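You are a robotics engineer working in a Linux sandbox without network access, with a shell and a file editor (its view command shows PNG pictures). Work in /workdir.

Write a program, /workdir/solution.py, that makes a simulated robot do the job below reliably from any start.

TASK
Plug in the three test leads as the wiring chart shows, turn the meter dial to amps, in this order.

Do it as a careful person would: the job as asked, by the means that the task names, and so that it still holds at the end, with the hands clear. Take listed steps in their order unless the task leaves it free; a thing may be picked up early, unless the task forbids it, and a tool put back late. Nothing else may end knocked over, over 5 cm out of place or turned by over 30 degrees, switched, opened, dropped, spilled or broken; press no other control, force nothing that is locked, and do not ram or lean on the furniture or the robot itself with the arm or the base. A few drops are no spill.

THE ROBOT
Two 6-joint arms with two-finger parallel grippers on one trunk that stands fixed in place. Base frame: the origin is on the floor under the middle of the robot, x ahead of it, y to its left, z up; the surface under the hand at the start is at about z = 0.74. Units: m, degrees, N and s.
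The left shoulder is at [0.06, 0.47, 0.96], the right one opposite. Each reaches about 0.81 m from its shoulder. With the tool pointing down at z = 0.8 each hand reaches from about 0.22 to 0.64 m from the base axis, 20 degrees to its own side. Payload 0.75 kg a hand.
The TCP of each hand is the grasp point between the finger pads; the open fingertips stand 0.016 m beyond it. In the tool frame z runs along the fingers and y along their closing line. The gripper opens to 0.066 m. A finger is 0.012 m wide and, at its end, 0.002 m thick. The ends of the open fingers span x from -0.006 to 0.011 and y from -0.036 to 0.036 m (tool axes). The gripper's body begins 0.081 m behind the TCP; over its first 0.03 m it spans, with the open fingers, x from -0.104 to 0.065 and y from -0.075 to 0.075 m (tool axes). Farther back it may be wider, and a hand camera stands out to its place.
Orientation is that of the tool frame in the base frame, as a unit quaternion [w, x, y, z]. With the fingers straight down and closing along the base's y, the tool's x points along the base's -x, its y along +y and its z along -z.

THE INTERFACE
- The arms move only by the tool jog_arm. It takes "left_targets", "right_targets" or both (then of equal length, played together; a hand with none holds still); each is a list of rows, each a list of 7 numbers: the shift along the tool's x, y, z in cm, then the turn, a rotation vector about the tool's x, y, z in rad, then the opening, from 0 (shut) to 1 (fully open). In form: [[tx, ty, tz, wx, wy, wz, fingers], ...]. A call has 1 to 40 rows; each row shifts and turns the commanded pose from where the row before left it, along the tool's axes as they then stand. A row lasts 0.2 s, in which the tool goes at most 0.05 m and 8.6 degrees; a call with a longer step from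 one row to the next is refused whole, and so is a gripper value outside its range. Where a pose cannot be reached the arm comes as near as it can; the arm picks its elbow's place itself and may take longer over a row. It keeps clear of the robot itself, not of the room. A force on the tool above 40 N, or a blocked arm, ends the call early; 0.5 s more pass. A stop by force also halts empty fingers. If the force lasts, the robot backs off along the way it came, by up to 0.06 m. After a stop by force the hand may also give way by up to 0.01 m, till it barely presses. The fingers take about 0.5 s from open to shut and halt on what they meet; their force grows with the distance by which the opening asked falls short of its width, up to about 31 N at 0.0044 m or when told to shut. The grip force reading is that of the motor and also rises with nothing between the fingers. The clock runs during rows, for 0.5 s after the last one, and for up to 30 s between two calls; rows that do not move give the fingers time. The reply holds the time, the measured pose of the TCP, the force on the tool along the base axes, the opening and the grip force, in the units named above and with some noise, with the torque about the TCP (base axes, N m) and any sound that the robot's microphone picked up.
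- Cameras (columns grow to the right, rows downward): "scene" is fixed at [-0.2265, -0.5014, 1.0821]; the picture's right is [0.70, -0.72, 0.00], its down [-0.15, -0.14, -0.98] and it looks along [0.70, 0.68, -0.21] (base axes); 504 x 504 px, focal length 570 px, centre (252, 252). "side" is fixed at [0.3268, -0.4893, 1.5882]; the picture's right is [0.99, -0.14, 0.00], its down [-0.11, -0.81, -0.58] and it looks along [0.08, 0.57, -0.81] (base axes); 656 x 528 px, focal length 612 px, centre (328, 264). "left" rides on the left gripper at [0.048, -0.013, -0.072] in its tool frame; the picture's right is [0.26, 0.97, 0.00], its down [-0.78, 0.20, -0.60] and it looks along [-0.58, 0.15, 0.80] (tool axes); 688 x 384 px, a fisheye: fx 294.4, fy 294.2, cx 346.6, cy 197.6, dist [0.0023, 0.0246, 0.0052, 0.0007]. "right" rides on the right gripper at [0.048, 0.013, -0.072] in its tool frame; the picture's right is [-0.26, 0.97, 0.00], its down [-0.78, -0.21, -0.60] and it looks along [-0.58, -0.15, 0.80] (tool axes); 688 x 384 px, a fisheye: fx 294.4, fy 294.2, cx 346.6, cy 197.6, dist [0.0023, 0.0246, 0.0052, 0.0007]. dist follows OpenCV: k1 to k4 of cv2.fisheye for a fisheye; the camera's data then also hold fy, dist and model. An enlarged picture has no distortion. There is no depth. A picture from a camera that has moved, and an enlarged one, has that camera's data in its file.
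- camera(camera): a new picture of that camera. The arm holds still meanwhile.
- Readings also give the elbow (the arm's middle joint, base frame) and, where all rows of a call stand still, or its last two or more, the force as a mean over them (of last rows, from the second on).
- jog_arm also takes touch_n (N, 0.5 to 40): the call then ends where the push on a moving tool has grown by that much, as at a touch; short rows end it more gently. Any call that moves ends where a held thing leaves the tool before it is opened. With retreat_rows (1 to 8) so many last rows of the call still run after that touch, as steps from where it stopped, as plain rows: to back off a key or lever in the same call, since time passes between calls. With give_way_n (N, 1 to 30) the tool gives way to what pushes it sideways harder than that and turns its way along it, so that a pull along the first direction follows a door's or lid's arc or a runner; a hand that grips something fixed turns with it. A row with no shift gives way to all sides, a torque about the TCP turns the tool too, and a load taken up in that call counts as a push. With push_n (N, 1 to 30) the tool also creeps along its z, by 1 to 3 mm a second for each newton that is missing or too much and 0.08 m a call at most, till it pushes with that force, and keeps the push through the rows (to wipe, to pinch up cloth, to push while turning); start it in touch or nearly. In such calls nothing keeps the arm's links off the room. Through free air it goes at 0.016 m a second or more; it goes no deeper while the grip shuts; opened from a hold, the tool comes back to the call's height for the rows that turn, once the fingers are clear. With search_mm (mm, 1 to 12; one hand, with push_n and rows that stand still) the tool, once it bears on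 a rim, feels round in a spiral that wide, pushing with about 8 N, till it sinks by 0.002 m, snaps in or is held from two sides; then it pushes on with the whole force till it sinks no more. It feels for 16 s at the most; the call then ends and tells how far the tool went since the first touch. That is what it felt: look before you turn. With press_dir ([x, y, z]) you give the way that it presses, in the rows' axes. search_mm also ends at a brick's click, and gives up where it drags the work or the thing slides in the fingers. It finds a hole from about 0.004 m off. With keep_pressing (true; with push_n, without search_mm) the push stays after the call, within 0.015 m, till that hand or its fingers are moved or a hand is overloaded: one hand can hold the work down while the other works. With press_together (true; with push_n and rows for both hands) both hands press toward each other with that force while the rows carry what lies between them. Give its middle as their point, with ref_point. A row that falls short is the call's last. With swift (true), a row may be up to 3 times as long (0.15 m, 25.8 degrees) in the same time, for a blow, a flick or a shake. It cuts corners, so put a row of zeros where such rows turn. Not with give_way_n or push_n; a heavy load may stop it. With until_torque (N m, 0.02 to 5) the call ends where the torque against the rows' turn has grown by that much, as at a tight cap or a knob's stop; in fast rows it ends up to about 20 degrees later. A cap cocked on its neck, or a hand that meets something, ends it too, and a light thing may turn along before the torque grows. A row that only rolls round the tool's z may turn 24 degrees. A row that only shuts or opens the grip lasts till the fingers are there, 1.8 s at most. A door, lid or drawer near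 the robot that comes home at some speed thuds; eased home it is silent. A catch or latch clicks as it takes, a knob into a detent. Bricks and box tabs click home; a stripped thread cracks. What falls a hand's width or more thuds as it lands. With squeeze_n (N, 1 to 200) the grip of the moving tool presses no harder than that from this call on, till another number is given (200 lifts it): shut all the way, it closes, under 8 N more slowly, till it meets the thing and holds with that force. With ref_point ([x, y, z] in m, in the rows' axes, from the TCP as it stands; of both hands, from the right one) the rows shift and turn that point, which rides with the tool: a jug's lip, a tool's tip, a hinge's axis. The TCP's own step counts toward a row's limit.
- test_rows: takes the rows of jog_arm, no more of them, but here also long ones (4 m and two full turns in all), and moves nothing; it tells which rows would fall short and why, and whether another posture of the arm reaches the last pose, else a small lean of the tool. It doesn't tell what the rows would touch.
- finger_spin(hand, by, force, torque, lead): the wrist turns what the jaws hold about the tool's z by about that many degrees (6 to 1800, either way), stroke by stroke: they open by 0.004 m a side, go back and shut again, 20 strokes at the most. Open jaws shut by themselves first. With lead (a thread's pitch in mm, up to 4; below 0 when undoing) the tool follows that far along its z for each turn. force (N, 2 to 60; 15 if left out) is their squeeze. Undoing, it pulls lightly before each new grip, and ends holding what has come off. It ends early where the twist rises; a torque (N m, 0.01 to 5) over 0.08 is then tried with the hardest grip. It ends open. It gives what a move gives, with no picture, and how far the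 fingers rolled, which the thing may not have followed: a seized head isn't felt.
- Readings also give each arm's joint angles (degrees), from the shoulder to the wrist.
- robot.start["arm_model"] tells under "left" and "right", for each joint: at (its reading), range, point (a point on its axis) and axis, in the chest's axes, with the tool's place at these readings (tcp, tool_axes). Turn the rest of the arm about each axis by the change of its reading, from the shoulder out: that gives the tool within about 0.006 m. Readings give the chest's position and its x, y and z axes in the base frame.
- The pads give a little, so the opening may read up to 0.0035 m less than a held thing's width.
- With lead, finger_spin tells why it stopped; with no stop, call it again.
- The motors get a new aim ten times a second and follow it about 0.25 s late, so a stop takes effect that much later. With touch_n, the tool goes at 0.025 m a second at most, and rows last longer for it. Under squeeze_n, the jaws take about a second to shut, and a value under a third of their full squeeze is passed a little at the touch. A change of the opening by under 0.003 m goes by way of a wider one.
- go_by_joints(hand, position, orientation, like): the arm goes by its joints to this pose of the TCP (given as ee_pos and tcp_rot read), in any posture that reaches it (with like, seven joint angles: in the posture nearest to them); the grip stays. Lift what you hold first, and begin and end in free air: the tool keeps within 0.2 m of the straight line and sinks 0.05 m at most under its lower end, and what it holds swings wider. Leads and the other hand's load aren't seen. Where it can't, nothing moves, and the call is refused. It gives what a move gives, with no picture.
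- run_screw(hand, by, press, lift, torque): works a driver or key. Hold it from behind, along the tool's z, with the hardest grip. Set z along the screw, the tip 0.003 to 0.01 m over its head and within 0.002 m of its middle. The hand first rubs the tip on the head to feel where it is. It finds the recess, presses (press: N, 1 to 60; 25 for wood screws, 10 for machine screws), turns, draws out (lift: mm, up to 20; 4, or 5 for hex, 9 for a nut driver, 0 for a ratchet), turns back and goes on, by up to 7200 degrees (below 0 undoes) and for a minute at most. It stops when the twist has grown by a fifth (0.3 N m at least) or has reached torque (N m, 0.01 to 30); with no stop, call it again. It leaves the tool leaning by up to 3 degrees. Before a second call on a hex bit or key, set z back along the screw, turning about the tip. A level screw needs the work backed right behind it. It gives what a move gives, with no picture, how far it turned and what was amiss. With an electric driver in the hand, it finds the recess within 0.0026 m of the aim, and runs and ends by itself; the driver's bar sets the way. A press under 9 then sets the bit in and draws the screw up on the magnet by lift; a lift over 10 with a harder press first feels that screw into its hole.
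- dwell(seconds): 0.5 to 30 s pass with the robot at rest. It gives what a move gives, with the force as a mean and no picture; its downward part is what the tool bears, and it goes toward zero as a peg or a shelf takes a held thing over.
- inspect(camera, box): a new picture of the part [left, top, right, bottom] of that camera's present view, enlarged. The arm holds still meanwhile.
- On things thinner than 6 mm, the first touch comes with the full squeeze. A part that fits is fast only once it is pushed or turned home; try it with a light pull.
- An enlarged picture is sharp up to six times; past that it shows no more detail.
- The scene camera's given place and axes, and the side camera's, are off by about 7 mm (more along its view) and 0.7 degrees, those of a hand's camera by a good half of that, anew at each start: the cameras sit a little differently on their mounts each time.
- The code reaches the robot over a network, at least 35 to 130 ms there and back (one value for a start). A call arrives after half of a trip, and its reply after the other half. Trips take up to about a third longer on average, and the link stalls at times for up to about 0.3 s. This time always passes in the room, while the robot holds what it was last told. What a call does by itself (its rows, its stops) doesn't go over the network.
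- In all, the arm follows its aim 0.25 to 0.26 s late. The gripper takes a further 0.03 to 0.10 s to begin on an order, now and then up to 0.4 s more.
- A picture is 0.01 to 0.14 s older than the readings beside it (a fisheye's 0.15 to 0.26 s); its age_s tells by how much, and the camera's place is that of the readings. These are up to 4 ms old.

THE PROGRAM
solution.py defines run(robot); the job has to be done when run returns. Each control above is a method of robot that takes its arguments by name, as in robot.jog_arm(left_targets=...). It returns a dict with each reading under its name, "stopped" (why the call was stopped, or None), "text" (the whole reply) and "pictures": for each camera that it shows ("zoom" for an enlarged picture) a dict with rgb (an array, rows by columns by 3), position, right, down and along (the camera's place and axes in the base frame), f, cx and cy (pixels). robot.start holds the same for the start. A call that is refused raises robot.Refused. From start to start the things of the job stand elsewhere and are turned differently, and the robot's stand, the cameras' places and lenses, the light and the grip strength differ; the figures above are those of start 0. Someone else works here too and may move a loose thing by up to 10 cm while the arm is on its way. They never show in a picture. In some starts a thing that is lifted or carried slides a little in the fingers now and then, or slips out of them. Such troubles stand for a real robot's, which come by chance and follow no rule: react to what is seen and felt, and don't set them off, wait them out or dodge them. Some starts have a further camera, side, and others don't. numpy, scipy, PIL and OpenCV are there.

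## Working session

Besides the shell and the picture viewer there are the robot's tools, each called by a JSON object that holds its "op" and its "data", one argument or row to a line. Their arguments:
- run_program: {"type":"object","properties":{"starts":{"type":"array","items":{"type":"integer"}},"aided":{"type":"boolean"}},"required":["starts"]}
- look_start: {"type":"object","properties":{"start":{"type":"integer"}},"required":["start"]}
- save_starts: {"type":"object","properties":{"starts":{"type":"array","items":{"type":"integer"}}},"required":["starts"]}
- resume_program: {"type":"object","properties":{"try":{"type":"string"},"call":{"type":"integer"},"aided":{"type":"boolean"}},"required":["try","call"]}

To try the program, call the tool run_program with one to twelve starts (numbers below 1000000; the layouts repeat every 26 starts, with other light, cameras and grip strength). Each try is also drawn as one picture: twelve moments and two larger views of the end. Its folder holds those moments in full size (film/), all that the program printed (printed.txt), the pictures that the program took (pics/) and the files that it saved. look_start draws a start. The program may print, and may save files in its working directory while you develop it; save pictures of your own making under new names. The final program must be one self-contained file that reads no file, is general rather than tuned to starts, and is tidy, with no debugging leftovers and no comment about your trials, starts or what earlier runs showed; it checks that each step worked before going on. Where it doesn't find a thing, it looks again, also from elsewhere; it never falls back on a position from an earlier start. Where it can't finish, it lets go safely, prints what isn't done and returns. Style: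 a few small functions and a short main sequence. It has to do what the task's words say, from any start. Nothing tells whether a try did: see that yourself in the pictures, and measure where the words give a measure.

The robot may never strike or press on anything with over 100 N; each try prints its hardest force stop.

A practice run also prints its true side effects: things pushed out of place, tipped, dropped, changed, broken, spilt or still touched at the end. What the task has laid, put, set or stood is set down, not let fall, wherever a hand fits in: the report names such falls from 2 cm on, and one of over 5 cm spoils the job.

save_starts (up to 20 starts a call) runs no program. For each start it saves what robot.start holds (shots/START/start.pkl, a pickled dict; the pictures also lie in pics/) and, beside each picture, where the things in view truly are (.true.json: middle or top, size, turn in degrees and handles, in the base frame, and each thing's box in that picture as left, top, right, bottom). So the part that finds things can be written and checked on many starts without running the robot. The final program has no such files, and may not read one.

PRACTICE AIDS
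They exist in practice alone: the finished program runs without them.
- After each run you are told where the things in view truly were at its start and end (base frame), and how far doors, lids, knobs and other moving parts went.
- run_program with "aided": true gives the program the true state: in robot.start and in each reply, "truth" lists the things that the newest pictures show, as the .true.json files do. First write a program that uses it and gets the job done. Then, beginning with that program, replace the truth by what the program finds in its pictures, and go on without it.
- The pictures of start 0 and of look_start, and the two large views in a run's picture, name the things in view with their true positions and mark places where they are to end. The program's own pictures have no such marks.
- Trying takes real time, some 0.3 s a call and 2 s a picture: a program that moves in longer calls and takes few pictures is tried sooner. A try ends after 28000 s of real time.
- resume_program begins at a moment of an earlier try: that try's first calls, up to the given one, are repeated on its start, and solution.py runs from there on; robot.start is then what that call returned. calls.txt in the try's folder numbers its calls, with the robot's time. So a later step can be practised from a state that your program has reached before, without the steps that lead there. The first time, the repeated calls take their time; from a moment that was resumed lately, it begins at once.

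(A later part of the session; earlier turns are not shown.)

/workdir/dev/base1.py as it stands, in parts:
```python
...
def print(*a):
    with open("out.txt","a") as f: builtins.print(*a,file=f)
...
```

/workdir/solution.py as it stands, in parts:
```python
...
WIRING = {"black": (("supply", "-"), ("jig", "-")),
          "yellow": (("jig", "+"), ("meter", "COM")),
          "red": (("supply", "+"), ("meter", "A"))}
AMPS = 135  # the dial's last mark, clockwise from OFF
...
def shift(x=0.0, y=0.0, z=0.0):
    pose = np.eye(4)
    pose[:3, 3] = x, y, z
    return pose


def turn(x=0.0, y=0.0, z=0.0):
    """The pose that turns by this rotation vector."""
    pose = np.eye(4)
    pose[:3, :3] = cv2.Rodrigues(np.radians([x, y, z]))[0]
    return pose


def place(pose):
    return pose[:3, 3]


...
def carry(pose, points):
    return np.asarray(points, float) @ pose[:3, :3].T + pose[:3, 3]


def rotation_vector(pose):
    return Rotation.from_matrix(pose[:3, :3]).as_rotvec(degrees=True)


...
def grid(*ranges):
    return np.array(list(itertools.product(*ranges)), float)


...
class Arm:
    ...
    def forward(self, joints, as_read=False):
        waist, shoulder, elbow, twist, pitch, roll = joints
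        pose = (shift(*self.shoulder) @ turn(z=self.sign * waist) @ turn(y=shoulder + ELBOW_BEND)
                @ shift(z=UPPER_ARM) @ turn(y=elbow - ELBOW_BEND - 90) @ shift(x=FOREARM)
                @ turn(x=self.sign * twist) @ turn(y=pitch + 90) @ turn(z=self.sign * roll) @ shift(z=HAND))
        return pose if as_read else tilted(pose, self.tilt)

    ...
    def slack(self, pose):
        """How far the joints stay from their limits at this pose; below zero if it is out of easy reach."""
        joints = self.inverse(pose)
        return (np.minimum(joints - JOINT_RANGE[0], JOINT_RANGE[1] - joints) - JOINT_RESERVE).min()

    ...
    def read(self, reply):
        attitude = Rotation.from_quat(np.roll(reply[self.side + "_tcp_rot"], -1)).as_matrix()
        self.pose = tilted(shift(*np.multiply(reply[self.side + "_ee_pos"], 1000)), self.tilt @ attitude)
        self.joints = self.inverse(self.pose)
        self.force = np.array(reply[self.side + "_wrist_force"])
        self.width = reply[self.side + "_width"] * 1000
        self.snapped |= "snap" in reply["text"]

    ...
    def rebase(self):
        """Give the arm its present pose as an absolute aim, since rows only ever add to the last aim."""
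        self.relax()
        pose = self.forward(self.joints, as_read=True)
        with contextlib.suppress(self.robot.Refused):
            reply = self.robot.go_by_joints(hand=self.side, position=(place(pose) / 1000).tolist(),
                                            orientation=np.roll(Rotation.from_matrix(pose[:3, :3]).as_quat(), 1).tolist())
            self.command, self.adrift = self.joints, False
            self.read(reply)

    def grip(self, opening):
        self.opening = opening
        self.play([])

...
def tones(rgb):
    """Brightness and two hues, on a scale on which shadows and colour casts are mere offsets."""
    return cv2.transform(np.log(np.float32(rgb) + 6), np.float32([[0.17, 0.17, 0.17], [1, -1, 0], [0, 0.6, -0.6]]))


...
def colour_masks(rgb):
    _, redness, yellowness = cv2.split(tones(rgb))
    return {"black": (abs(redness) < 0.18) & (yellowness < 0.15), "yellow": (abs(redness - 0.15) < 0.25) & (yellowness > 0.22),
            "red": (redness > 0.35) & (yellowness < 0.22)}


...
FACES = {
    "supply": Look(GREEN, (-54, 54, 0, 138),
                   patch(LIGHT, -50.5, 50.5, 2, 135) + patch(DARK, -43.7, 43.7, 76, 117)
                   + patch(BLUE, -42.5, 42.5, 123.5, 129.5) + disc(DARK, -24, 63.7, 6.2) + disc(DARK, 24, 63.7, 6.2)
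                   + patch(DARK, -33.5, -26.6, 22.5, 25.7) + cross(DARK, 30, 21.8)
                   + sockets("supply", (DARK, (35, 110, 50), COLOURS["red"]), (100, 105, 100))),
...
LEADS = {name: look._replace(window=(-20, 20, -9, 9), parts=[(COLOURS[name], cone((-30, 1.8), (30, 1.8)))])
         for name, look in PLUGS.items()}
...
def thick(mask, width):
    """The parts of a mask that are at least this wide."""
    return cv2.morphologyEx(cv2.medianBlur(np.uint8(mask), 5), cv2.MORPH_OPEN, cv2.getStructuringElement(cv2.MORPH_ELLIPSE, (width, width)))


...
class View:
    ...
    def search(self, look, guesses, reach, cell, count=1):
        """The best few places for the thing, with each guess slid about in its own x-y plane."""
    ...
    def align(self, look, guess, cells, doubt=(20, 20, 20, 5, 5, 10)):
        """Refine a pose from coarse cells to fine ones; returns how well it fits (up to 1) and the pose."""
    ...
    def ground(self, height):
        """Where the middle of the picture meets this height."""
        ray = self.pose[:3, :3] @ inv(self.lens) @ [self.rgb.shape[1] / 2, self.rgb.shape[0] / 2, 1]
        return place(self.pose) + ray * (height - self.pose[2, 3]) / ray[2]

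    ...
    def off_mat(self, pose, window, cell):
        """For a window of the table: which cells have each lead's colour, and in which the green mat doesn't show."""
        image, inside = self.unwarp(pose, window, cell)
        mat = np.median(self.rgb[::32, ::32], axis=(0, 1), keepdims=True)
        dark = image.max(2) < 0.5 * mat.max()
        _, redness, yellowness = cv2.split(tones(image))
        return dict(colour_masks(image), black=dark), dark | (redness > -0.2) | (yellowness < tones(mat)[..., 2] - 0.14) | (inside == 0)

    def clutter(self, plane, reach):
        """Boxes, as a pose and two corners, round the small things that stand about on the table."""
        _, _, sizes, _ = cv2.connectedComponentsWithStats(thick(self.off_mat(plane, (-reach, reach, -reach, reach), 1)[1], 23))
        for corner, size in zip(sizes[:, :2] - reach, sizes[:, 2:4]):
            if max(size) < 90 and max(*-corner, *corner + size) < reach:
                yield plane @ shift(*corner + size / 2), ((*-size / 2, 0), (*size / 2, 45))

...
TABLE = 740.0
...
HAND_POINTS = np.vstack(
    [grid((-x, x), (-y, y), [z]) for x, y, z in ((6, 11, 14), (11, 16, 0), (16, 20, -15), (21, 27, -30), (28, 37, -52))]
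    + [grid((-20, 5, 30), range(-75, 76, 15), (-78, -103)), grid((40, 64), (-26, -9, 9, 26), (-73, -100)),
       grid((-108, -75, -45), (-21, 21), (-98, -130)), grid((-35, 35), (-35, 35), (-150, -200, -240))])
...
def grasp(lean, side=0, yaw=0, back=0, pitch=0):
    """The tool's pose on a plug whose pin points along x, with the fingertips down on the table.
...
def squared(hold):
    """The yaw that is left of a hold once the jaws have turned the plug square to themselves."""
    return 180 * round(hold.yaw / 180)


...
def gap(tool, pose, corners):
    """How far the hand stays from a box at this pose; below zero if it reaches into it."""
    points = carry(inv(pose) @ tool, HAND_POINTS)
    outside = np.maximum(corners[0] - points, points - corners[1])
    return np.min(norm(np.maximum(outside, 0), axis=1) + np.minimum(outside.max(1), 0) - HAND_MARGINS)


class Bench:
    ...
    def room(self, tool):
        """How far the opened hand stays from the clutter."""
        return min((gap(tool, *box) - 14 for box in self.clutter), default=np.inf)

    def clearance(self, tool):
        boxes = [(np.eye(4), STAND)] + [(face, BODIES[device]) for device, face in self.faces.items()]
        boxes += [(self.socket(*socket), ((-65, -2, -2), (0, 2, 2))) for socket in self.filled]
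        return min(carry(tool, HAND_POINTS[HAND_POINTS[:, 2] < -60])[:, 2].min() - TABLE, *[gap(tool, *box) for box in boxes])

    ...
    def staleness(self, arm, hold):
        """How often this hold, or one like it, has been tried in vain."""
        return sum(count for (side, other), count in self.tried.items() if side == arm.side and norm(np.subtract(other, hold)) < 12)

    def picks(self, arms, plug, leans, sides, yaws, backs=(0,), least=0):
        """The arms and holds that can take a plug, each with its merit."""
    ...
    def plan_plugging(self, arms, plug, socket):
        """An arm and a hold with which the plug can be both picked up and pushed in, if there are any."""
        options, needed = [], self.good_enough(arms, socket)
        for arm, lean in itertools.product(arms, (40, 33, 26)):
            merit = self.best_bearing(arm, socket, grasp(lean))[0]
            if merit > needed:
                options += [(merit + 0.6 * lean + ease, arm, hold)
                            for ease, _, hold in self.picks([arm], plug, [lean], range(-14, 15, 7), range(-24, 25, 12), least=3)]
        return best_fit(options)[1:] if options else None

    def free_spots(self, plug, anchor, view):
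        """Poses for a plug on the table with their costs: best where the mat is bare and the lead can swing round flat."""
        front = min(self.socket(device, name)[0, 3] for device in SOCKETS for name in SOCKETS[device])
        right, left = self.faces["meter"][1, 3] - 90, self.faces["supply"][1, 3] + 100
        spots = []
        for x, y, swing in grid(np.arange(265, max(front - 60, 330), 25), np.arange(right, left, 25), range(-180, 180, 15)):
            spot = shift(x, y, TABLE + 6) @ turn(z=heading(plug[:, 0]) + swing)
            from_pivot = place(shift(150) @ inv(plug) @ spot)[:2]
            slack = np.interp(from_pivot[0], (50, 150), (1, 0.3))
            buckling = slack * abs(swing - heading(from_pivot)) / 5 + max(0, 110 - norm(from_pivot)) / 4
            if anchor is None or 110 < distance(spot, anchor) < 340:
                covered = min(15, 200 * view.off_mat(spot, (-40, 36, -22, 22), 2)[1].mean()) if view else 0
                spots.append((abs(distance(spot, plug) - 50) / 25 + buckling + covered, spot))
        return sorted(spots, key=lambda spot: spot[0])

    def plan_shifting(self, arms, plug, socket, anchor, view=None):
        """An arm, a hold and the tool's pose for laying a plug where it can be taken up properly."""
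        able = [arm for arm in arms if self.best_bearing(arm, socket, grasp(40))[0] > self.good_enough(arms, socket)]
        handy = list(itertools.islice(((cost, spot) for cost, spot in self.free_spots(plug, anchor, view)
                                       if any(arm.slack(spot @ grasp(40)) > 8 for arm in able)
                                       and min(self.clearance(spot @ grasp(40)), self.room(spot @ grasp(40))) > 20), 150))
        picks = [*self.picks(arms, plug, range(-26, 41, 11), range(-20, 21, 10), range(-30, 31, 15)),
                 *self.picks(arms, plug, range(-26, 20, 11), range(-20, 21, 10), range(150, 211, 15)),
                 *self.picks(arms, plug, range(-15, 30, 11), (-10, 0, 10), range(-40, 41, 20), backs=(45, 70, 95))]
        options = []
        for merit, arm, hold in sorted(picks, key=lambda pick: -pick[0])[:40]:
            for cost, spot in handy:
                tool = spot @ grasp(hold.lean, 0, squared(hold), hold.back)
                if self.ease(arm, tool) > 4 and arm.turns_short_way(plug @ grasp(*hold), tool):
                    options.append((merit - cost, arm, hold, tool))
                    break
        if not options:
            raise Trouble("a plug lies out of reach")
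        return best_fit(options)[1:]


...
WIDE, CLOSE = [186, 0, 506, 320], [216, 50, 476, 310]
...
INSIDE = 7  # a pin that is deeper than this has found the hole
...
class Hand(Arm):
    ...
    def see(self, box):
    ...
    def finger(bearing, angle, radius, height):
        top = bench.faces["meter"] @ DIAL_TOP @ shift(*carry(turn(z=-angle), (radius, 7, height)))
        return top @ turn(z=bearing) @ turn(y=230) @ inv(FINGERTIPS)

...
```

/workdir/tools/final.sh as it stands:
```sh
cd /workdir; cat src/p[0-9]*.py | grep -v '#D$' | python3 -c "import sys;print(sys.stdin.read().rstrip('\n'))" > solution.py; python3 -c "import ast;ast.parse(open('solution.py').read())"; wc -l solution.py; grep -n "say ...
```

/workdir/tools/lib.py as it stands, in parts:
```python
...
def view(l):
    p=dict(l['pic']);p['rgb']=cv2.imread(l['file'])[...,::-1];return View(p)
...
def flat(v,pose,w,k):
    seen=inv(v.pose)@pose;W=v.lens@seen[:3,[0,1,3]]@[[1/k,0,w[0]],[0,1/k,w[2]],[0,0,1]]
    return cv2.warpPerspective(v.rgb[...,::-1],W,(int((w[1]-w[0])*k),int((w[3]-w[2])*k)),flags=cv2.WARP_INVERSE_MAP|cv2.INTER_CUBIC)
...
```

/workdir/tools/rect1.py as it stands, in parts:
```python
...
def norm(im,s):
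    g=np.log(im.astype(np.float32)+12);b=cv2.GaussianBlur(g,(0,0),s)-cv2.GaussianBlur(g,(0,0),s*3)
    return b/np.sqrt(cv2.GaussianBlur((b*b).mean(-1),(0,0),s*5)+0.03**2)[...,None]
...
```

```bash
cd /workdir && sed -n 830,1281p solution.py
```

```text
    votes = collections.Counter()
    for point in grid([400], (-190, -50, 90, 230, 370)):
        nearest(hands, point).look_at(point, 10)
        strands = bench.view.strands(shift(z=TABLE + 2), (200, 560, point[1] - 170, point[1] + 170))
        for (first, own), (second, other) in itertools.permutations(strands, 2):
            nearer = other.any(1) & (np.argmax(own > 0, 1) > np.argmax(other > 0, 1))
            touched = set(other[blur(np.float32(own > 0), 3) > 0.05]) - {0}  # A lead on top cuts the other in two.
            votes[first, second] += nearer.sum() + 600 * len(touched)
    bench.order = max(itertools.permutations(WIRING), key=lambda order: sum(votes[pair] for pair in itertools.combinations(order, 2)))
    return True


def find_plug(hands, bench, colour, side):
    """Look for a lead's loose plug where one was seen, then on this side of the bench (1 is left), then all over."""
    places = np.vstack([grid([370], (190, 60, 320, -60, -190, -320)), grid([490, 270], (200, 350, 50, -90, -230, -370))])
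    for slant, needed in ((10, 0), (0, -0.04), (35, -0.08)):
        hints = [place(plug.pose) for plug in bench.plugs if plug.colour == colour and plug.score > needed - 0.04]
        for point in [*sorted(hints, key=lambda at: -side * at[1]), *places * (1, side)]:
            plugs = nearest(hands, point).look_at(point, slant)
            found = [plug for plug in plugs if plug.colour == colour and plug.score > needed]
            if found:
                return max(found, key=lambda plug: side * plug.pose[1, 3])
    raise Trouble(f"no loose {colour} plug was found")


# ---------------------------------------------------------------- handling plugs


def sight_plug(hand, colour, guess, reach, pitches):
    """Find a lying plug from close by; its lead may have rolled it onto an edge, or may hold its tail up."""
    view, look, cells = hand.see(CLOSE), PLUGS[colour], (1.2, 0.6, 0.3)
    guesses = [shift(*place(guess)) @ turn(z=heading(guess[:, 0]) + yaw) for yaw in range(-20, 21, 10)]
    score, plain = view.align(look, view.search(look, guesses, reach, 1.2)[0], cells, FLAT)
    fits = [(score, plain), view.align(look, plain @ turn(x=45), cells, FLAT)]
    for pitch in pitches:
        score, pose = view.align(look, plain @ turn(y=pitch), cells, (20, 20, 20, 0.5, 15, 20))
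        if 12 < pitch_of(pose) < 50 and distance(pose, plain) < 12:
            fits.append((score - 0.04, pose @ turn(y=-6)))  # Such a fit overrates the pitch.
    score, pose = best_fit(fits)
    if score < LIKELY[colour] - 0.2 or view.colour(pose) != colour:
        raise Trouble(f"the {colour} plug isn't where it was seen")
    return unrolled(pose)


def hover(hand, hold, tool):
    """Begin a try with this hold: bring the open hand over the tool's pose; returns its height there."""
    hand.bench.tried[hand.side, tuple(hold)] += 1
    hand.bench.fumbles += 1
    for x, y in grid((330, 400), (0, -150 * hand.sign)):
        if hand.mount_score < 0.57:  # The fingertips show best against the bare mat.
            hand.look_at(np.array([x, y]))
    hand.opening = 56
    height = next((h for h in range(100, 160, 15) if hand.bench.clearance(above(tool, h)) > 20), 160)
    hand.travel(above(tool, height))
    return height


def straddle(hand, plug, hold, pitches=()):
    """Set the fingertips down on either side of a lying plug; returns its pitch."""
    def tool(pose):
        if hand.slack(pose @ grasp(*hold)) < -8:
            raise Trouble(f"the {plug.colour} plug can't be reached as it lies")
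        return pose @ grasp(*hold, pitch_of(pose))

    height = hover(hand, hold, tool(plug.pose))
    first, start = sight_plug(hand, plug.colour, plug.pose, 30, pitches), place(hand.pose)
    hand.opening = 36
    hand.move(above(tool(first), height - 15), above(tool(first), 30))
    pose = sight_plug(hand, plug.colour, first, 14, pitches)
    if pitch_of(pose) > 5:
        hand.move(above(tool(pose), 28))
        pose = sight_plug(hand, plug.colour, pose, 14, pitches)
    else:
        way = place(hand.pose) - start
        pose[:3, 3] = place(hand.level(place(first) - place(pose) + way, way) @ pose)
    hand.opening = 22 + 0.35 * abs(hold.yaw - squared(hold))
    hand.move(above(tool(pose), 14), step=10)
    touch_down(hand, tool(pose))
    hand.load = plug._replace(pose=pose), hand.pose
    return pitch_of(pose)


def close_in(hand, hold):
    """Narrow the jaws, so that the fingers slip off whatever lies beside the plug and reach the table."""
    hand.grip(15 + 0.15 * abs(hold.yaw - squared(hold)))
    touch_down(hand, hand.pose)


def lift(hand, plug, widths=PLUG_WIDTHS):
    hand.grip(0)
    hand.move(above(hand.pose, 18), step=10)
    check_grip(hand, widths)
    hand.bench.fumbles = 0
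    hand.bench.plugs = [other for other in hand.bench.plugs if other.colour != plug.colour or distance(other.pose, plug.pose) > 40]


def pick_up(hand, plug, hold):
    """Take a lying plug deep between the fingers; returns its pose in the tool's frame."""
    pitch = straddle(hand, plug, hold, (20, 40))
    close_in(hand, hold)
    lean = heading([-hand.pose[2, 2], hand.pose[2, 0]]) + pitch
    lift(hand, plug)
    held = sight_held(hand, plug.colour, inv(grasp(lean, pitch=pitch)) @ shift(z=1.6 - abs(hold.side) / 12))
    hand.move(above(hand.pose, 70))
    hand.reset_tilt()
    return held


def shift_plug(hand, plug, hold, tool):
    """Take a plug by its top, above any lead that lies beside it, and lay it down with the tool at this pose."""
    straddle(hand, plug, hold)
    if abs(hold.side) > 10:
        close_in(hand, hold)
    else:
        hand.move(shift(z=3.5 - abs(hold.side) / 5) @ hand.pose)
    lift(hand, plug)
    hand.reset_tilt()
    lay_down(hand, tool)


def tow_plug(hand, plug, hold, tool):
    """Pinch the lead behind a plug that lies too close to something, and lay it down with the tool at this pose."""
    height = hover(hand, hold, plug.pose @ grasp(*hold))
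    guess = plug.pose @ shift(-5 - hold.back, 0, -4)
    lead = hand.see(CLOSE).search(LEADS[plug.colour], [guess @ turn(z=yaw) for yaw in range(-32, 33, 8)], hold.back / 4, 1)[0]
    pinch = plug.pose @ shift(y=-place(inv(lead) @ guess)[1]) @ grasp(*hold)
    hand.opening = 24
    hand.move(above(pinch, height - 15), above(pinch, 22), step=15)
    touch_down(hand, pinch)
    hand.load = plug, hand.pose
    lift(hand, plug, LEAD_WIDTHS)
    lay_down(hand, tool)


def advance(hand, held, frame, step, free):
    """Step a held frame along this frame's x axis until it meets something; up to `free` that is unlikely."""
    axis, drag = frame[:3, 0], 9
    depth = depth_in(hand, held, frame)
    for _ in range(12):
        hand.nudge(held, frame @ shift(depth + step), axis)
        before, depth = depth, depth_in(hand, held, frame)
        if -hand.force @ axis > drag + 6 or hand.strain(held) @ axis > (3.5 if depth > free else 6):
            return
        drag = np.clip(-hand.force @ axis, 3, drag)
        if before + 0.7 * step < depth < free:
            hand.tare()


def touch_down(hand, tool):
    """Lower the hand to this pose, and on until it bears lightly on what is under it."""
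    frame = shift(*place(tool @ FINGERTIPS)) @ turn(y=90)
    tips = inv(tool) @ frame
    advance(hand, tips, frame, 3.8, -5)
    hand.press(tips, hand.pose @ tips, 2)


def sight_held(hand, colour, held):
    """The pose of the plug in the fingers: its pitch and height from the whole of it, its place from its front."""
    def front(guess):
        look = PLUGS[colour]._replace(window=(8, 36, -10, 10), palette=hues)
        score, pose = view.align(look, view.search(look, [guess], 9, 0.3)[0], (0.3, 0.15), (10, 10, 0.01, 0.01, 0.01, 0.3))
        return pose if score > 0.25 else guess

    view = hand.see(CLOSE)
    rough = front(hand.pose @ held)
    whole = PLUGS[colour]._replace(window=(-30, 36, -10, 10), palette=tones)
    fits = [view.align(whole, rough @ turn(y=pitch), (0.6, 0.3, 0.15), (10, 10, 10, 0.01, 15, 1)) for pitch in (-10, 0, 15)]
    offset = inv(rough @ PIN_TIP) @ best_fit(fits)[1] @ PIN_TIP
    pitch, height = discounted(rotation_vector(offset)[1], 3), discounted(offset[2, 3] + 2, 4.5)
    pose = front(rough @ PIN_TIP @ shift(z=height) @ turn(y=pitch) @ inv(PIN_TIP))
    return inv(hand.pose) @ pose


def check_grip(hand, widths=PLUG_WIDTHS):
    if not widths[0] < hand.width < widths[1]:
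        raise Trouble("the fingers don't hold what they should")


def lay_down(hand, tool):
    plug, taken = hand.load
    hand.travel(above(tool, 55), above(tool, 24))
    touch_down(hand, tool)
    hand.relax()
    hand.grip(24)
    hand.load = None
    hand.bench.plugs.append(plug._replace(pose=tool @ inv(taken) @ plug.pose))
    hand.move(above(hand.pose, 90))


def sight_socket(hand, socket, bearing, reach):
    """Find the socket from close by, level the hand by its device, and return the frame of its mouth."""
    device, bench = socket[0], hand.bench
    view, look, face = hand.see(WIDE), FACES[device]._replace(window=SOCKET_ROWS[device]), bench.faces[device]
    row = shift(y=SOCKETS[device][socket[1]][1])
    guesses = [face @ row @ shift(z=z) @ turn(z=yaw) @ inv(row) for yaw, z in grid((-6, 0, 6), range(-18, 19, 6))
               if max(abs(yaw), abs(z)) < reach / 2]
    score, face = view.align(look, view.search(look, guesses, reach, 1.2)[0], (1.2, 0.6, 0.3))
    if score < 0.35:
        raise Trouble(f"the {device} isn't where it was seen")
    bench.faces[device] = hand.level(upright(device, face), UP) @ face
    return bench.socket(*socket, bearing)


def depth_in(hand, pin, mouth):
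    return place(inv(mouth) @ hand.pose @ pin)[0]


def push_home(hand, pin, mouth):
    """Push harder and harder until the pin snaps home, wiggling it where it sticks; give up if it stands on the face."""
    start = inv(mouth) @ hand.pose @ pin
    attitude, depth, force = start, start[0, 3], 1
    wiggles = itertools.cycle(np.roll(CIRCLE[::9], 1, axis=1))
    for needed in [-PIN_LENGTH] * 5 + [2] * 5 + [INSIDE] * 6:
        before, depth = depth, depth_in(hand, pin, mouth)
        if hand.snapped or force > 22 or not needed < depth < PIN_LENGTH + 10:
            break
        if force > 11 and depth < before + 1:
            attitude = turn(*next(wiggles) * np.interp(depth, (INSIDE, 12), (5, 2.5)))
        elif force < 12 and depth > INSIDE:
            attitude = np.eye(4)
        force = force + 2 if depth > INSIDE else min(force + 2, 12)
        hand.press(pin, mouth @ tilted(shift(depth, *start[1:3, 3]), attitude[:3, :3]), force)
    hand.press(pin, hand.pose @ pin, 7 if hand.snapped else 4)


def as_felt(hand, pin, mouth):
    """A picture leaves open how far off the pin's tip is; the depth at which it met the face tells."""
    eye, tip = (place(inv(mouth) @ hand.pose @ frame) for frame in (hand.mount, pin))
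    return shift(*(place(pin) - place(hand.mount)) * np.interp(tip[0], (-4, 2, 3.5), (-4, 2, 0)) / (eye[0] - tip[0])) @ pin


def regrip(hand, pin, mouth):
    """Let go of a plug that sticks askew, so that it lines up with the hole, and take it again; returns its pin."""
    depth = min(depth_in(hand, pin, mouth), 12)
    hand.relax()
    hand.grip(16)
    for _ in range(3):
        if distance(hand.pose @ pin, mouth @ shift(depth - 0.5)) > 2:
            hand.nudge(pin, mouth @ shift(depth - 0.5), np.zeros(3))
    hand.tare()
    hand.grip(0)
    check_grip(hand)
    return pin @ shift(depth - depth_in(hand, pin, mouth))


def seat(hand, pin, socket, bearing):
    """Push the pin home, and again while a picture shows it part of the way in; false if it stands on the face."""
    mouth = hand.bench.socket(*socket, bearing)
    push_home(hand, pin, mouth)
    for needed in (3, INSIDE):
        if hand.snapped:
            break
        with contextlib.suppress(Trouble):  # The fingers may hide the socket by now.
            mouth = sight_socket(hand, socket, bearing, 8)
        if depth_in(hand, pin, mouth) < needed:
            return False
        if depth_in(hand, pin, mouth) > INSIDE:
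            pin = regrip(hand, pin, mouth)
        push_home(hand, pin, mouth)
    return True


def feed(hand, pin, socket, bearing):
    """Set the pin into the socket and seat it; if it lands on the face, lift it and aim a little differently."""
    for aim in ((0, 0.3), (0, 0.8), (0, -1.2), (0.8, 2), (-1, 0), (1, -2)):
        mouth = hand.bench.socket(*socket, bearing) @ shift(0, *aim)
        hand.move(mouth @ shift(-20) @ inv(pin), mouth @ shift(-11) @ inv(pin), step=10)
        hand.nudge(pin, mouth @ shift(-7), mouth[:3, 0])
        hand.tare()
        check_grip(hand)
        mouth = sight_socket(hand, socket, bearing, 8)
        advance(hand, pin, mouth @ shift(0, *aim), 2.5, -3.5)
        if seat(hand, pin, socket, bearing):
            return
        pin = as_felt(hand, pin, hand.bench.socket(*socket, bearing))


def approach(hand, pin, socket, bearing):
    """Carry the plug up to the socket and find it; if it doesn't show, look again from farther back."""
    mouth = hand.bench.socket(*socket, bearing)
    hand.travel(shift(*mouth[:3, :3] @ (-30, 0, 25)) @ facing(mouth, pin), facing(mouth, pin))
    check_grip(hand)
    try:
        sight_socket(hand, socket, bearing, 40)
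    except Trouble:
        hand.move(shift(*mouth[:3, :3] @ (-5, 0, 35)) @ facing(mouth, pin))
        hand.move(facing(sight_socket(hand, socket, bearing, 50), pin))
        sight_socket(hand, socket, bearing, 40)


def plug_in(hand, held, socket):
    """Push a held plug into a socket until it snaps home, let go and draw back."""
    bench = hand.bench
    pin, bearing = held @ PIN_TIP, bench.best_bearing(hand, socket, inv(held))[1]
    approach(hand, pin, socket, bearing)
    hand.snapped = False
    with contextlib.suppress(Trouble):
        feed(hand, pin, socket, bearing)
    hand.relax()
    mouth = bench.socket(*socket, bearing)
    if hand.snapped or socket[0] != "supply" and depth_in(hand, pin, mouth) > INSIDE:  # A pull would lift a light device.
        hand.load = None
        hand.grip(19)
    elif depth_in(hand, pin, mouth) > -5:
        hand.move(shift(*-30 * mouth[:3, 0]) @ hand.pose, step=4)
    if not hand.snapped:
        raise Trouble(f"the plug didn't go into {socket[0]} {socket[1]}")
    bench.filled.add(socket)
    bench.tried.clear()
    hand.move(hand.pose @ shift(z=-30), shift(z=40) @ hand.pose @ shift(z=-70), step=12)
    hand.reset_tilt()


def connect(hands, bench, colour):
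    """Plug in a loose end of a lead, or lay it where it can be taken; true once both ends are in."""
    socket = next((socket for socket in WIRING[colour] if socket not in bench.filled), None)
    if socket is None:
        return True
    anchor = next((bench.socket(*other) for other in WIRING[colour] if other in bench.filled), None)
    plug = find_plug(hands, bench, colour, 1 if socket == WIRING[colour][0] else -1)
    plan = bench.plan_plugging(hands, plug.pose, socket)
    if plan and bench.fumbles % 2 == 0:
        hand, hold = plan
        plug_in(hand, pick_up(hand, plug, hold), socket)
    else:
        hand, _, spot = bench.plan_shifting(hands, plug.pose, socket, anchor)
        hand.look_at(place(spot))
        hand, hold, spot = bench.plan_shifting(hands, plug.pose, socket, anchor, bench.view)
        (tow_plug if hold.back else shift_plug)(hand, plug, hold, spot)
    return bench.filled >= set(WIRING[colour])


# ---------------------------------------------------------------- the dial


def sight_dial(hand, reach):
    """Find the meter from above; returns how far its dial stands turned from OFF."""
    view, look, face = hand.see(WIDE), FACES["meter"], hand.bench.faces["meter"]
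    guesses = [face @ shift(z=z) @ turn(z=yaw) for yaw in range(-15, 16, 5) for z in (-12, 0, 12)]
    score, face = view.align(look, view.search(look, guesses, reach, 1.5)[0], (1.5, 0.8, 0.5))
    if score < 0.35:
        raise Trouble("the meter isn't where it was seen")
    guesses = [face @ DIAL_TOP @ turn(z=180 - angle) for angle in range(-6, 142, 3)]
    score, pointer = view.align(DIAL, view.search(DIAL, guesses, 1.5, 0.5)[0], (0.5, 0.3), (2, 2, 0.1, 0.1, 0.1, 10))
    if score < 0.35:
        raise Trouble("the dial's pointer doesn't show")
    hand.bench.faces["meter"] = hand.level(upright("meter", face), UP) @ face
    return -heading(-(inv(face) @ pointer)[:, 0])


def turn_dial(hands, bench):
    """Push the tail of the dial's bar round with shut fingers; true if the dial then points at amps.

    The hand comes and goes low, on the side without leads, and doesn't roll, so that it neither lifts one nor winds it up.
    """
    hand = nearest(hands, place(bench.faces["meter"]))

    def finger(bearing, angle, radius, height):
        top = bench.faces["meter"] @ DIAL_TOP @ shift(*carry(turn(z=-angle), (radius, 7, height)))
        return top @ turn(z=bearing) @ turn(y=230) @ inv(FINGERTIPS)

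    def merit(bearing):
        return min(hand.slack(finger(bearing, AMPS, 14, -5)), 16) + bearing / 5 - 6 * bench.staleness(hand, (0, 0, bearing, 0))

    bearing = max(range(-20, 21, 5), key=merit)
    bench.tried[hand.side, (0, 0, bearing, 0)] += 1
    hand.opening = 0.5
    hand.travel(finger(bearing, 0, 95, 55))
    angle = sight_dial(hand, 60)
    for overshoot in (14, 24):
        if angle > AMPS - 4:
            break
        hand.move(finger(bearing, 0, 68, 22))
        start = sight_dial(hand, 20) - 45
        hand.move(finger(bearing, start, 16, 12), finger(bearing, start, 14, -2), step=10)
        for turned in np.arange(AMPS + overshoot, start, -15)[::-1]:
            if norm(hand.force) > 27:
                break
            hand.nudge(FINGERTIPS, finger(bearing, turned, 14, -5) @ FINGERTIPS, np.zeros(3))
        hand.move(finger(bearing, AMPS - 25, 15, 12), finger(bearing, 0, 72, 22), step=12)
        angle = sight_dial(hand, 40)
    hand.move(finger(bearing, 0, 125, 55))
    hand.reset_tilt()
    return angle > AMPS - 4


# ---------------------------------------------------------------- the job


def let_go(hand):
    """After a mishap, lay a held plug back where it came from and lift the hand clear."""
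    if distance(hand.pose, hand.rest_pose) < 30:
        return
    try:
        hand.relax()
        hand.reset_tilt()
        if not (hand.load and hand.width > 2):
            hand.load = None
            hand.grip(19)
        hand.move(hand.pose @ shift(z=-20), shift(z=30) @ hand.pose @ shift(z=-35), step=15)
        if hand.adrift:
            hand.rebase()
        if hand.load:
            lay_down(hand, hand.load[1])
    finally:
        hand.load = None
        hand.grip(24)


def persist(step, hands, bench, *details):
    """Repeat a step until it says that it is done, looking anew after each mishap."""
    mishaps = (Trouble, hands[0].robot.Refused)
    for _ in range(9):
        try:
            find_devices(hands, bench)
            if step(hands, bench, *details):
                return True
        except mishaps as mishap:
            print(f"Trying again: {mishap}")
            bench.unseen = set(FACES)
            for hand in hands:
                with contextlib.suppress(*mishaps):
                    let_go(hand)
            if any(hand.stops > 3 for hand in hands):  # A hand that is caught would only drag things about.
                break
    return False


def wire_up(hands, bench):
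    """Plug in whichever lead isn't in its sockets; after that, all devices have to be looked at anew."""
    wired = all(persist(connect, hands, bench, colour) for colour in bench.order)
    bench.unseen = set(FACES)
    return wired


def report(bench, turned):
    undone = [f"the plug for {device} {name}" for sockets in WIRING.values() for device, name in sockets
              if (device, name) not in bench.filled] + ([] if turned else ["the dial"])
    print("Not done: " + ", ".join(undone) if undone else "All three leads are plugged in, and the dial points at amps.")


def run(robot):
    bench = Bench()
    hands = [Hand(robot, side, bench) for side in ("left", "right")]
    hands[0].other, hands[1].other = hands[::-1]
    surveyed = persist(order_leads, hands, bench)
    wired = surveyed and wire_up(hands, bench) and wire_up(hands, bench)  # The second round checks the first.
    turned = wired and persist(turn_dial, hands, bench)
    report(bench, turned)
    for hand in hands:
        with contextlib.suppress(Trouble, robot.Refused):
            hand.park()
```

```bash
cd /workdir && cp solution.py /tmp/before.py && cat tools/ed.py && awk 'length>120{print FNR": "length": "$0}' solution.py
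```

```text
import re,sys
def sub(f,a,b,n=1):
    p='/workdir/src/'+f; s=open(p).read()
    assert s.count(a)>=1,(f,a[:60])
    assert n==0 or s.count(a)==n,(f,a[:60],s.count(a))
    open(p,'w').write(s.replace(a,b))
def fn(f,name,new,indent=''):
    """replace a whole def"""
    p='/workdir/src/'+f; s=open(p).read()
    m=re.search(r'^'+indent+r'def '+name+r'\(.*?(?=\n+(?:'+(indent+r'def |' if indent else '')+r'[^\s])|\n*\Z)',s,re.S|re.M)
    assert m,(f,name)
    open(p,'w').write(s[:m.start()]+new.strip('\n')+s[m.end():])
170: 122:             count = int(max(norm(place(jump)) / 42, norm(rotation_vector(jump)) / 7.5, norm(command - path[-1]) / 15)) + 1
180: 122:             if self.opening > 0 and "left the tool" in (reply["stopped"] or ""):  # Open fingers merely brushed something.
195: 122:                                             orientation=np.roll(Rotation.from_matrix(pose[:3, :3]).as_quat(), 1).tolist())
221: 130:                 change = 0.6 * np.linalg.solve(slope.T @ slope + 0.3 * np.eye(3), slope.T @ (point - place(self.forward(joints))))
301: 127:     return {"black": (abs(redness) < 0.18) & (yellowness < 0.15), "yellow": (abs(redness - 0.15) < 0.25) & (yellowness > 0.22),
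331: 121: # A look is the colour behind a thing, the part of its x-y plane that is compared, its convex parts, and in what palette.
382: 140:     return cv2.morphologyEx(cv2.medianBlur(np.uint8(mask), 5), cv2.MORPH_OPEN, cv2.getStructuringElement(cv2.MORPH_ELLIPSE, (width, width)))
494: 136:         return dict(colour_masks(image), black=dark), dark | (redness > -0.2) | (yellowness < tones(mat)[..., 2] - 0.14) | (inside == 0)
498: 127:         _, _, sizes, _ = cv2.connectedComponentsWithStats(thick(self.off_mat(plane, (-reach, reach, -reach, reach), 1)[1], 23))
596: 139:         clutter = [box for box in view.clutter(shift(*view.ground(TABLE)), 190) if all(distance(box[0], plug.pose) > 25 for plug in plugs)]
613: 126:         return min(carry(tool, HAND_POINTS[HAND_POINTS[:, 2] < -60])[:, 2].min() - TABLE, *[gap(tool, *box) for box in boxes])
622: 132:         return sum(count for (side, other), count in self.tried.items() if side == arm.side and norm(np.subtract(other, hold)) < 12)
629: 138:             penalty = 0.6 * abs(hold.side) + 0.25 * abs(hold.yaw - squared(hold)) + 2.4 * hold.back ** 0.5 + 6 * self.staleness(arm, hold)
656: 129:                             for ease, _, hold in self.picks([arm], plug, [lean], range(-14, 15, 7), range(-24, 25, 12), least=3)]
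660: 123:         """Poses for a plug on the table with their costs: best where the mat is bare and the lead can swing round flat."""
664: 124:         for x, y, swing in grid(np.arange(265, max(front - 60, 330), 25), np.arange(right, left, 25), range(-180, 180, 15)):
679: 122:                                        and min(self.clearance(spot @ grasp(40)), self.room(spot @ grasp(40))) > 20), 150))
730: 121:         score, tips = view.align(look, view.search(look, guesses, 14, 0.8)[0], (0.8, 0.3), (20, 20, 20, 0.05, 0.05, 0.5))
788: 125:     return view.align(FACES[device], view.search(FACES[device], guesses, 180, 3)[0], (3, 1.5, 0.8), (20, 20, 20, 10, 10, 10))
838: 134:     bench.order = max(itertools.permutations(WIRING), key=lambda order: sum(votes[pair] for pair in itertools.combinations(order, 2)))
844: 121:     places = np.vstack([grid([370], (190, 60, 320, -60, -190, -320)), grid([490, 270], (200, 350, 50, -90, -230, -370))])
923: 131:     hand.bench.plugs = [other for other in hand.bench.plugs if other.colour != plug.colour or distance(other.pose, plug.pose) > 40]
954: 126:     lead = hand.see(CLOSE).search(LEADS[plug.colour], [guess @ turn(z=yaw) for yaw in range(-32, 33, 8)], hold.back / 4, 1)[0]
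990: 123:         score, pose = view.align(look, view.search(look, [guess], 9, 0.3)[0], (0.3, 0.15), (10, 10, 0.01, 0.01, 0.01, 0.3))
996: 124:     fits = [view.align(whole, rough @ turn(y=pitch), (0.6, 0.3, 0.15), (10, 10, 10, 0.01, 15, 1)) for pitch in (-10, 0, 15)]
1038: 121:     """Push harder and harder until the pin snaps home, wiggling it where it sticks; give up if it stands on the face."""
1058: 123:     return shift(*(place(pin) - place(hand.mount)) * np.interp(tip[0], (-4, 2, 3.5), (-4, 2, 0)) / (eye[0] - tip[0])) @ pin
1130: 122:     if hand.snapped or socket[0] != "supply" and depth_in(hand, pin, mouth) > INSIDE:  # A pull would lift a light device.
1183: 123:     The hand comes and goes low, on the side without leads, and doesn't roll, so that it neither lifts one nor winds it up.
1192: 127:         return min(hand.slack(finger(bearing, AMPS, 14, -5)), 16) + bearing / 5 - 6 * bench.staleness(hand, (0, 0, bearing, 0))
1268: 121:     print("Not done: " + ", ".join(undone) if undone else "All three leads are plugged in, and the dial points at amps.")
```

```bash
cd /workdir && cp -r src src_055 && cp tools/ed.py /tmp/ed.py && cat > /tmp/wrap.py <<'EOF'
import glob
def sub(a,b):
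    hits=[p for p in glob.glob('/workdir/src/p[0-9]*.py') if a in open(p).read()]
    assert len(hits)==1,(a,hits)
    s=open(hits[0]).read(); assert s.count(a)==1,a
    open(hits[0],'w').write(s.replace(a,b))
sub('''            count = int(max(norm(place(jump)) / 42, norm(rotation_vector(jump)) / 7.5, norm(command - path[-1]) / 15)) + 1
            path += list(np.linspace(path[-1], command, count + 1)[1:])''',
'''            length = max(norm(place(jump)) / 42, norm(rotation_vector(jump)) / 7.5, norm(command - path[-1]) / 15)
            path += list(np.linspace(path[-1], command, int(length) + 2)[1:])''')
sub('''  # Open fingers merely brushed something.''','''  # Open fingers brushed something.''')
sub('''        pose = self.forward(self.joints, as_read=True)
        with contextlib.suppress(self.robot.Refused):
            reply = self.robot.go_by_joints(hand=self.side, position=(place(pose) / 1000).tolist(),
                                            orientation=np.roll(Rotation.from_matrix(pose[:3, :3]).as_quat(), 1).tolist())''',
'''        pose = self.forward(self.joints, as_read=True)
        quaternion = np.roll(Rotation.from_matrix(pose[:3, :3]).as_quat(), 1)
        with contextlib.suppress(self.robot.Refused):
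            reply = self.robot.go_by_joints(hand=self.side, position=(place(pose) / 1000).tolist(),
                                            orientation=quaternion.tolist())''')
sub('''                change = 0.6 * np.linalg.solve(slope.T @ slope + 0.3 * np.eye(3), slope.T @ (point - place(self.forward(joints))))''',
'''                miss = point - place(self.forward(joints))
                change = 0.6 * np.linalg.solve(slope.T @ slope + 0.3 * np.eye(3), slope.T @ miss)''')
sub('''(yellowness < 0.15), "yellow":''','''(yellowness < 0.15),
            "yellow":''')
sub('''# A look is the colour behind a thing, the part of its x-y plane that is compared, its convex parts, and in what palette.''',
'''# A look holds the colour behind a thing, the part of its x-y plane to compare, its convex parts and a palette.''')
sub('''    return cv2.morphologyEx(cv2.medianBlur(np.uint8(mask), 5), cv2.MORPH_OPEN, cv2.getStructuringElement(cv2.MORPH_ELLIPSE, (width, width)))''',
'''    brush = cv2.getStructuringElement(cv2.MORPH_ELLIPSE, (width, width))
    return cv2.morphologyEx(cv2.medianBlur(np.uint8(mask), 5), cv2.MORPH_OPEN, brush)''')
sub('''        return dict(colour_masks(image), black=dark), dark | (redness > -0.2) | (yellowness < tones(mat)[..., 2] - 0.14) | (inside == 0)''',
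'''        covered = dark | (redness > -0.2) | (yellowness < tones(mat)[..., 2] - 0.14) | (inside == 0)
        return dict(colour_masks(image), black=dark), covered''')
sub('''        _, _, sizes, _ = cv2.connectedComponentsWithStats(thick(self.off_mat(plane, (-reach, reach, -reach, reach), 1)[1], 23))''',
'''        _, covered = self.off_mat(plane, (-reach, reach, -reach, reach), 1)
        _, _, sizes, _ = cv2.connectedComponentsWithStats(thick(covered, 23))''')
sub('''view.clutter(shift(*view.ground(TABLE)), 190) if all(''','''view.clutter(shift(*view.ground(TABLE)), 190)
                   if all(''')
sub('''        return min(carry(tool, HAND_POINTS[HAND_POINTS[:, 2] < -60])[:, 2].min() - TABLE, *[gap(tool, *box) for box in boxes])''',
'''        body = carry(tool, HAND_POINTS[HAND_POINTS[:, 2] < -60])
        return min(body[:, 2].min() - TABLE, *[gap(tool, *box) for box in boxes])''')
sub('''self.tried.items() if side == arm.side''','''self.tried.items()
                   if side == arm.side''')
sub('''            penalty = 0.6 * abs(hold.side) + 0.25 * abs(hold.yaw - squared(hold)) + 2.4 * hold.back ** 0.5 + 6 * self.staleness(arm, hold)''',
'''            penalty = (0.6 * abs(hold.side) + 0.25 * abs(hold.yaw - squared(hold)) + 2.4 * hold.back ** 0.5
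                       + 6 * self.staleness(arm, hold))''')
sub('''                options += [(merit + 0.6 * lean + ease, arm, hold)
                            for ease, _, hold in self.picks([arm], plug, [lean], range(-14, 15, 7), range(-24, 25, 12), least=3)]''',
'''                picks = self.picks([arm], plug, [lean], range(-14, 15, 7), range(-24, 25, 12), least=3)
                options += [(merit + 0.6 * lean + ease, arm, hold) for ease, _, hold in picks]''')
sub('''"""Poses for a plug on the table with their costs: best where the mat is bare and the lead can swing round flat."""''',
'''"""Poses for a plug with their costs: best where the mat is bare and the lead can swing round flat."""''')
sub('''        spots = []
        for x, y, swing in grid(np.arange(265, max(front - 60, 330), 25), np.arange(right, left, 25), range(-180, 180, 15)):''',
'''        spots, ahead = [], np.arange(265, max(front - 60, 330), 25)
        for x, y, swing in grid(ahead, np.arange(right, left, 25), range(-180, 180, 15)):''')
sub('''        score, tips = view.align(look, view.search(look, guesses, 14, 0.8)[0], (0.8, 0.3), (20, 20, 20, 0.05, 0.05, 0.5))''',
'''        guess = view.search(look, guesses, 14, 0.8)[0]
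        score, tips = view.align(look, guess, (0.8, 0.3), (20, 20, 20, 0.05, 0.05, 0.5))''')
sub('''    return view.align(FACES[device], view.search(FACES[device], guesses, 180, 3)[0], (3, 1.5, 0.8), (20, 20, 20, 10, 10, 10))''',
'''    guess = view.search(FACES[device], guesses, 180, 3)[0]
    return view.align(FACES[device], guess, (3, 1.5, 0.8), (20, 20, 20, 10, 10, 10))''')
sub('''max(itertools.permutations(WIRING), key=lambda order:''','''max(itertools.permutations(WIRING),
                      key=lambda order:''')
sub('''-190, -320)), grid([490, 270]''','''-190, -320)),
                        grid([490, 270]''')
sub('''for other in hand.bench.plugs if other.colour != plug.colour''','''for other in hand.bench.plugs
                        if other.colour != plug.colour''')
sub('''    lead = hand.see(CLOSE).search(LEADS[plug.colour], [guess @ turn(z=yaw) for yaw in range(-32, 33, 8)], hold.back / 4, 1)[0]''',
'''    guesses = [guess @ turn(z=yaw) for yaw in range(-32, 33, 8)]
    lead = hand.see(CLOSE).search(LEADS[plug.colour], guesses, hold.back / 4, 1)[0]''')
sub('''        score, pose = view.align(look, view.search(look, [guess], 9, 0.3)[0], (0.3, 0.15), (10, 10, 0.01, 0.01, 0.01, 0.3))''',
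'''        pose = view.search(look, [guess], 9, 0.3)[0]
        score, pose = view.align(look, pose, (0.3, 0.15), (10, 10, 0.01, 0.01, 0.01, 0.3))''')
sub('''(10, 10, 10, 0.01, 15, 1)) for pitch in (-10, 0, 15)]''','''(10, 10, 10, 0.01, 15, 1))
            for pitch in (-10, 0, 15)]''')
sub('''"""Push harder and harder until the pin snaps home, wiggling it where it sticks; give up if it stands on the face."""''',
'''"""Push ever harder until the pin snaps home, wiggling it where it sticks; give up if it stands on the face."""''')
sub('''    return shift(*(place(pin) - place(hand.mount)) * np.interp(tip[0], (-4, 2, 3.5), (-4, 2, 0)) / (eye[0] - tip[0])) @ pin''',
'''    error = np.interp(tip[0], (-4, 2, 3.5), (-4, 2, 0))
    return shift(*(place(pin) - place(hand.mount)) * error / (eye[0] - tip[0])) @ pin''')
sub('''> INSIDE:  # A pull would lift a light device.
        hand.load = None
        hand.grip(19)''','''> INSIDE:
        hand.load = None
        hand.grip(19)  # Even one that is only part of the way in stays, since a pull would lift a light device.''')
sub('''    The hand comes and goes low, on the side without leads, and doesn't roll, so that it neither lifts one nor winds it up.''',
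'''    The hand comes and goes low, on the side without leads, and doesn't roll, so as not to lift one or wind it up.''')
sub('''        return min(hand.slack(finger(bearing, AMPS, 14, -5)), 16) + bearing / 5 - 6 * bench.staleness(hand, (0, 0, bearing, 0))''',
'''        slack = hand.slack(finger(bearing, AMPS, 14, -5))
        return min(slack, 16) + bearing / 5 - 6 * bench.staleness(hand, (0, 0, bearing, 0))''')
sub('''"All three leads are plugged in, and the dial points at amps."''','''"All three leads are plugged in and the dial is at amps."''')
sub('''        handy = list(itertools.islice(((cost, spot) for cost, spot in self.free_spots(plug, anchor, view)
                                       if any(arm.slack(spot @ grasp(40)) > 8 for arm in able)
                                       and min(self.clearance(spot @ grasp(40)), self.room(spot @ grasp(40))) > 20), 150))''',
'''        spots = ((cost, spot) for cost, spot in self.free_spots(plug, anchor, view)
                 if any(arm.slack(spot @ grasp(40)) > 8 for arm in able)
                 and min(self.clearance(spot @ grasp(40)), self.room(spot @ grasp(40))) > 20)
        handy = list(itertools.islice(spots, 150))''')
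EOF
python3 /tmp/wrap.py && sh tools/final.sh; awk 'length>120{print FNR": "length": "$0}' solution.py; diff /tmp/before.py solution.py | grep -c '^[<>]'; python3 -c "import solution; print('ok')"; python3 -m pyflakes solution.py 2>&1 | head; rm -rf __pycache__
```

```text
1302 solution.py
95
ok
python3.13: No module named pyflakes
```

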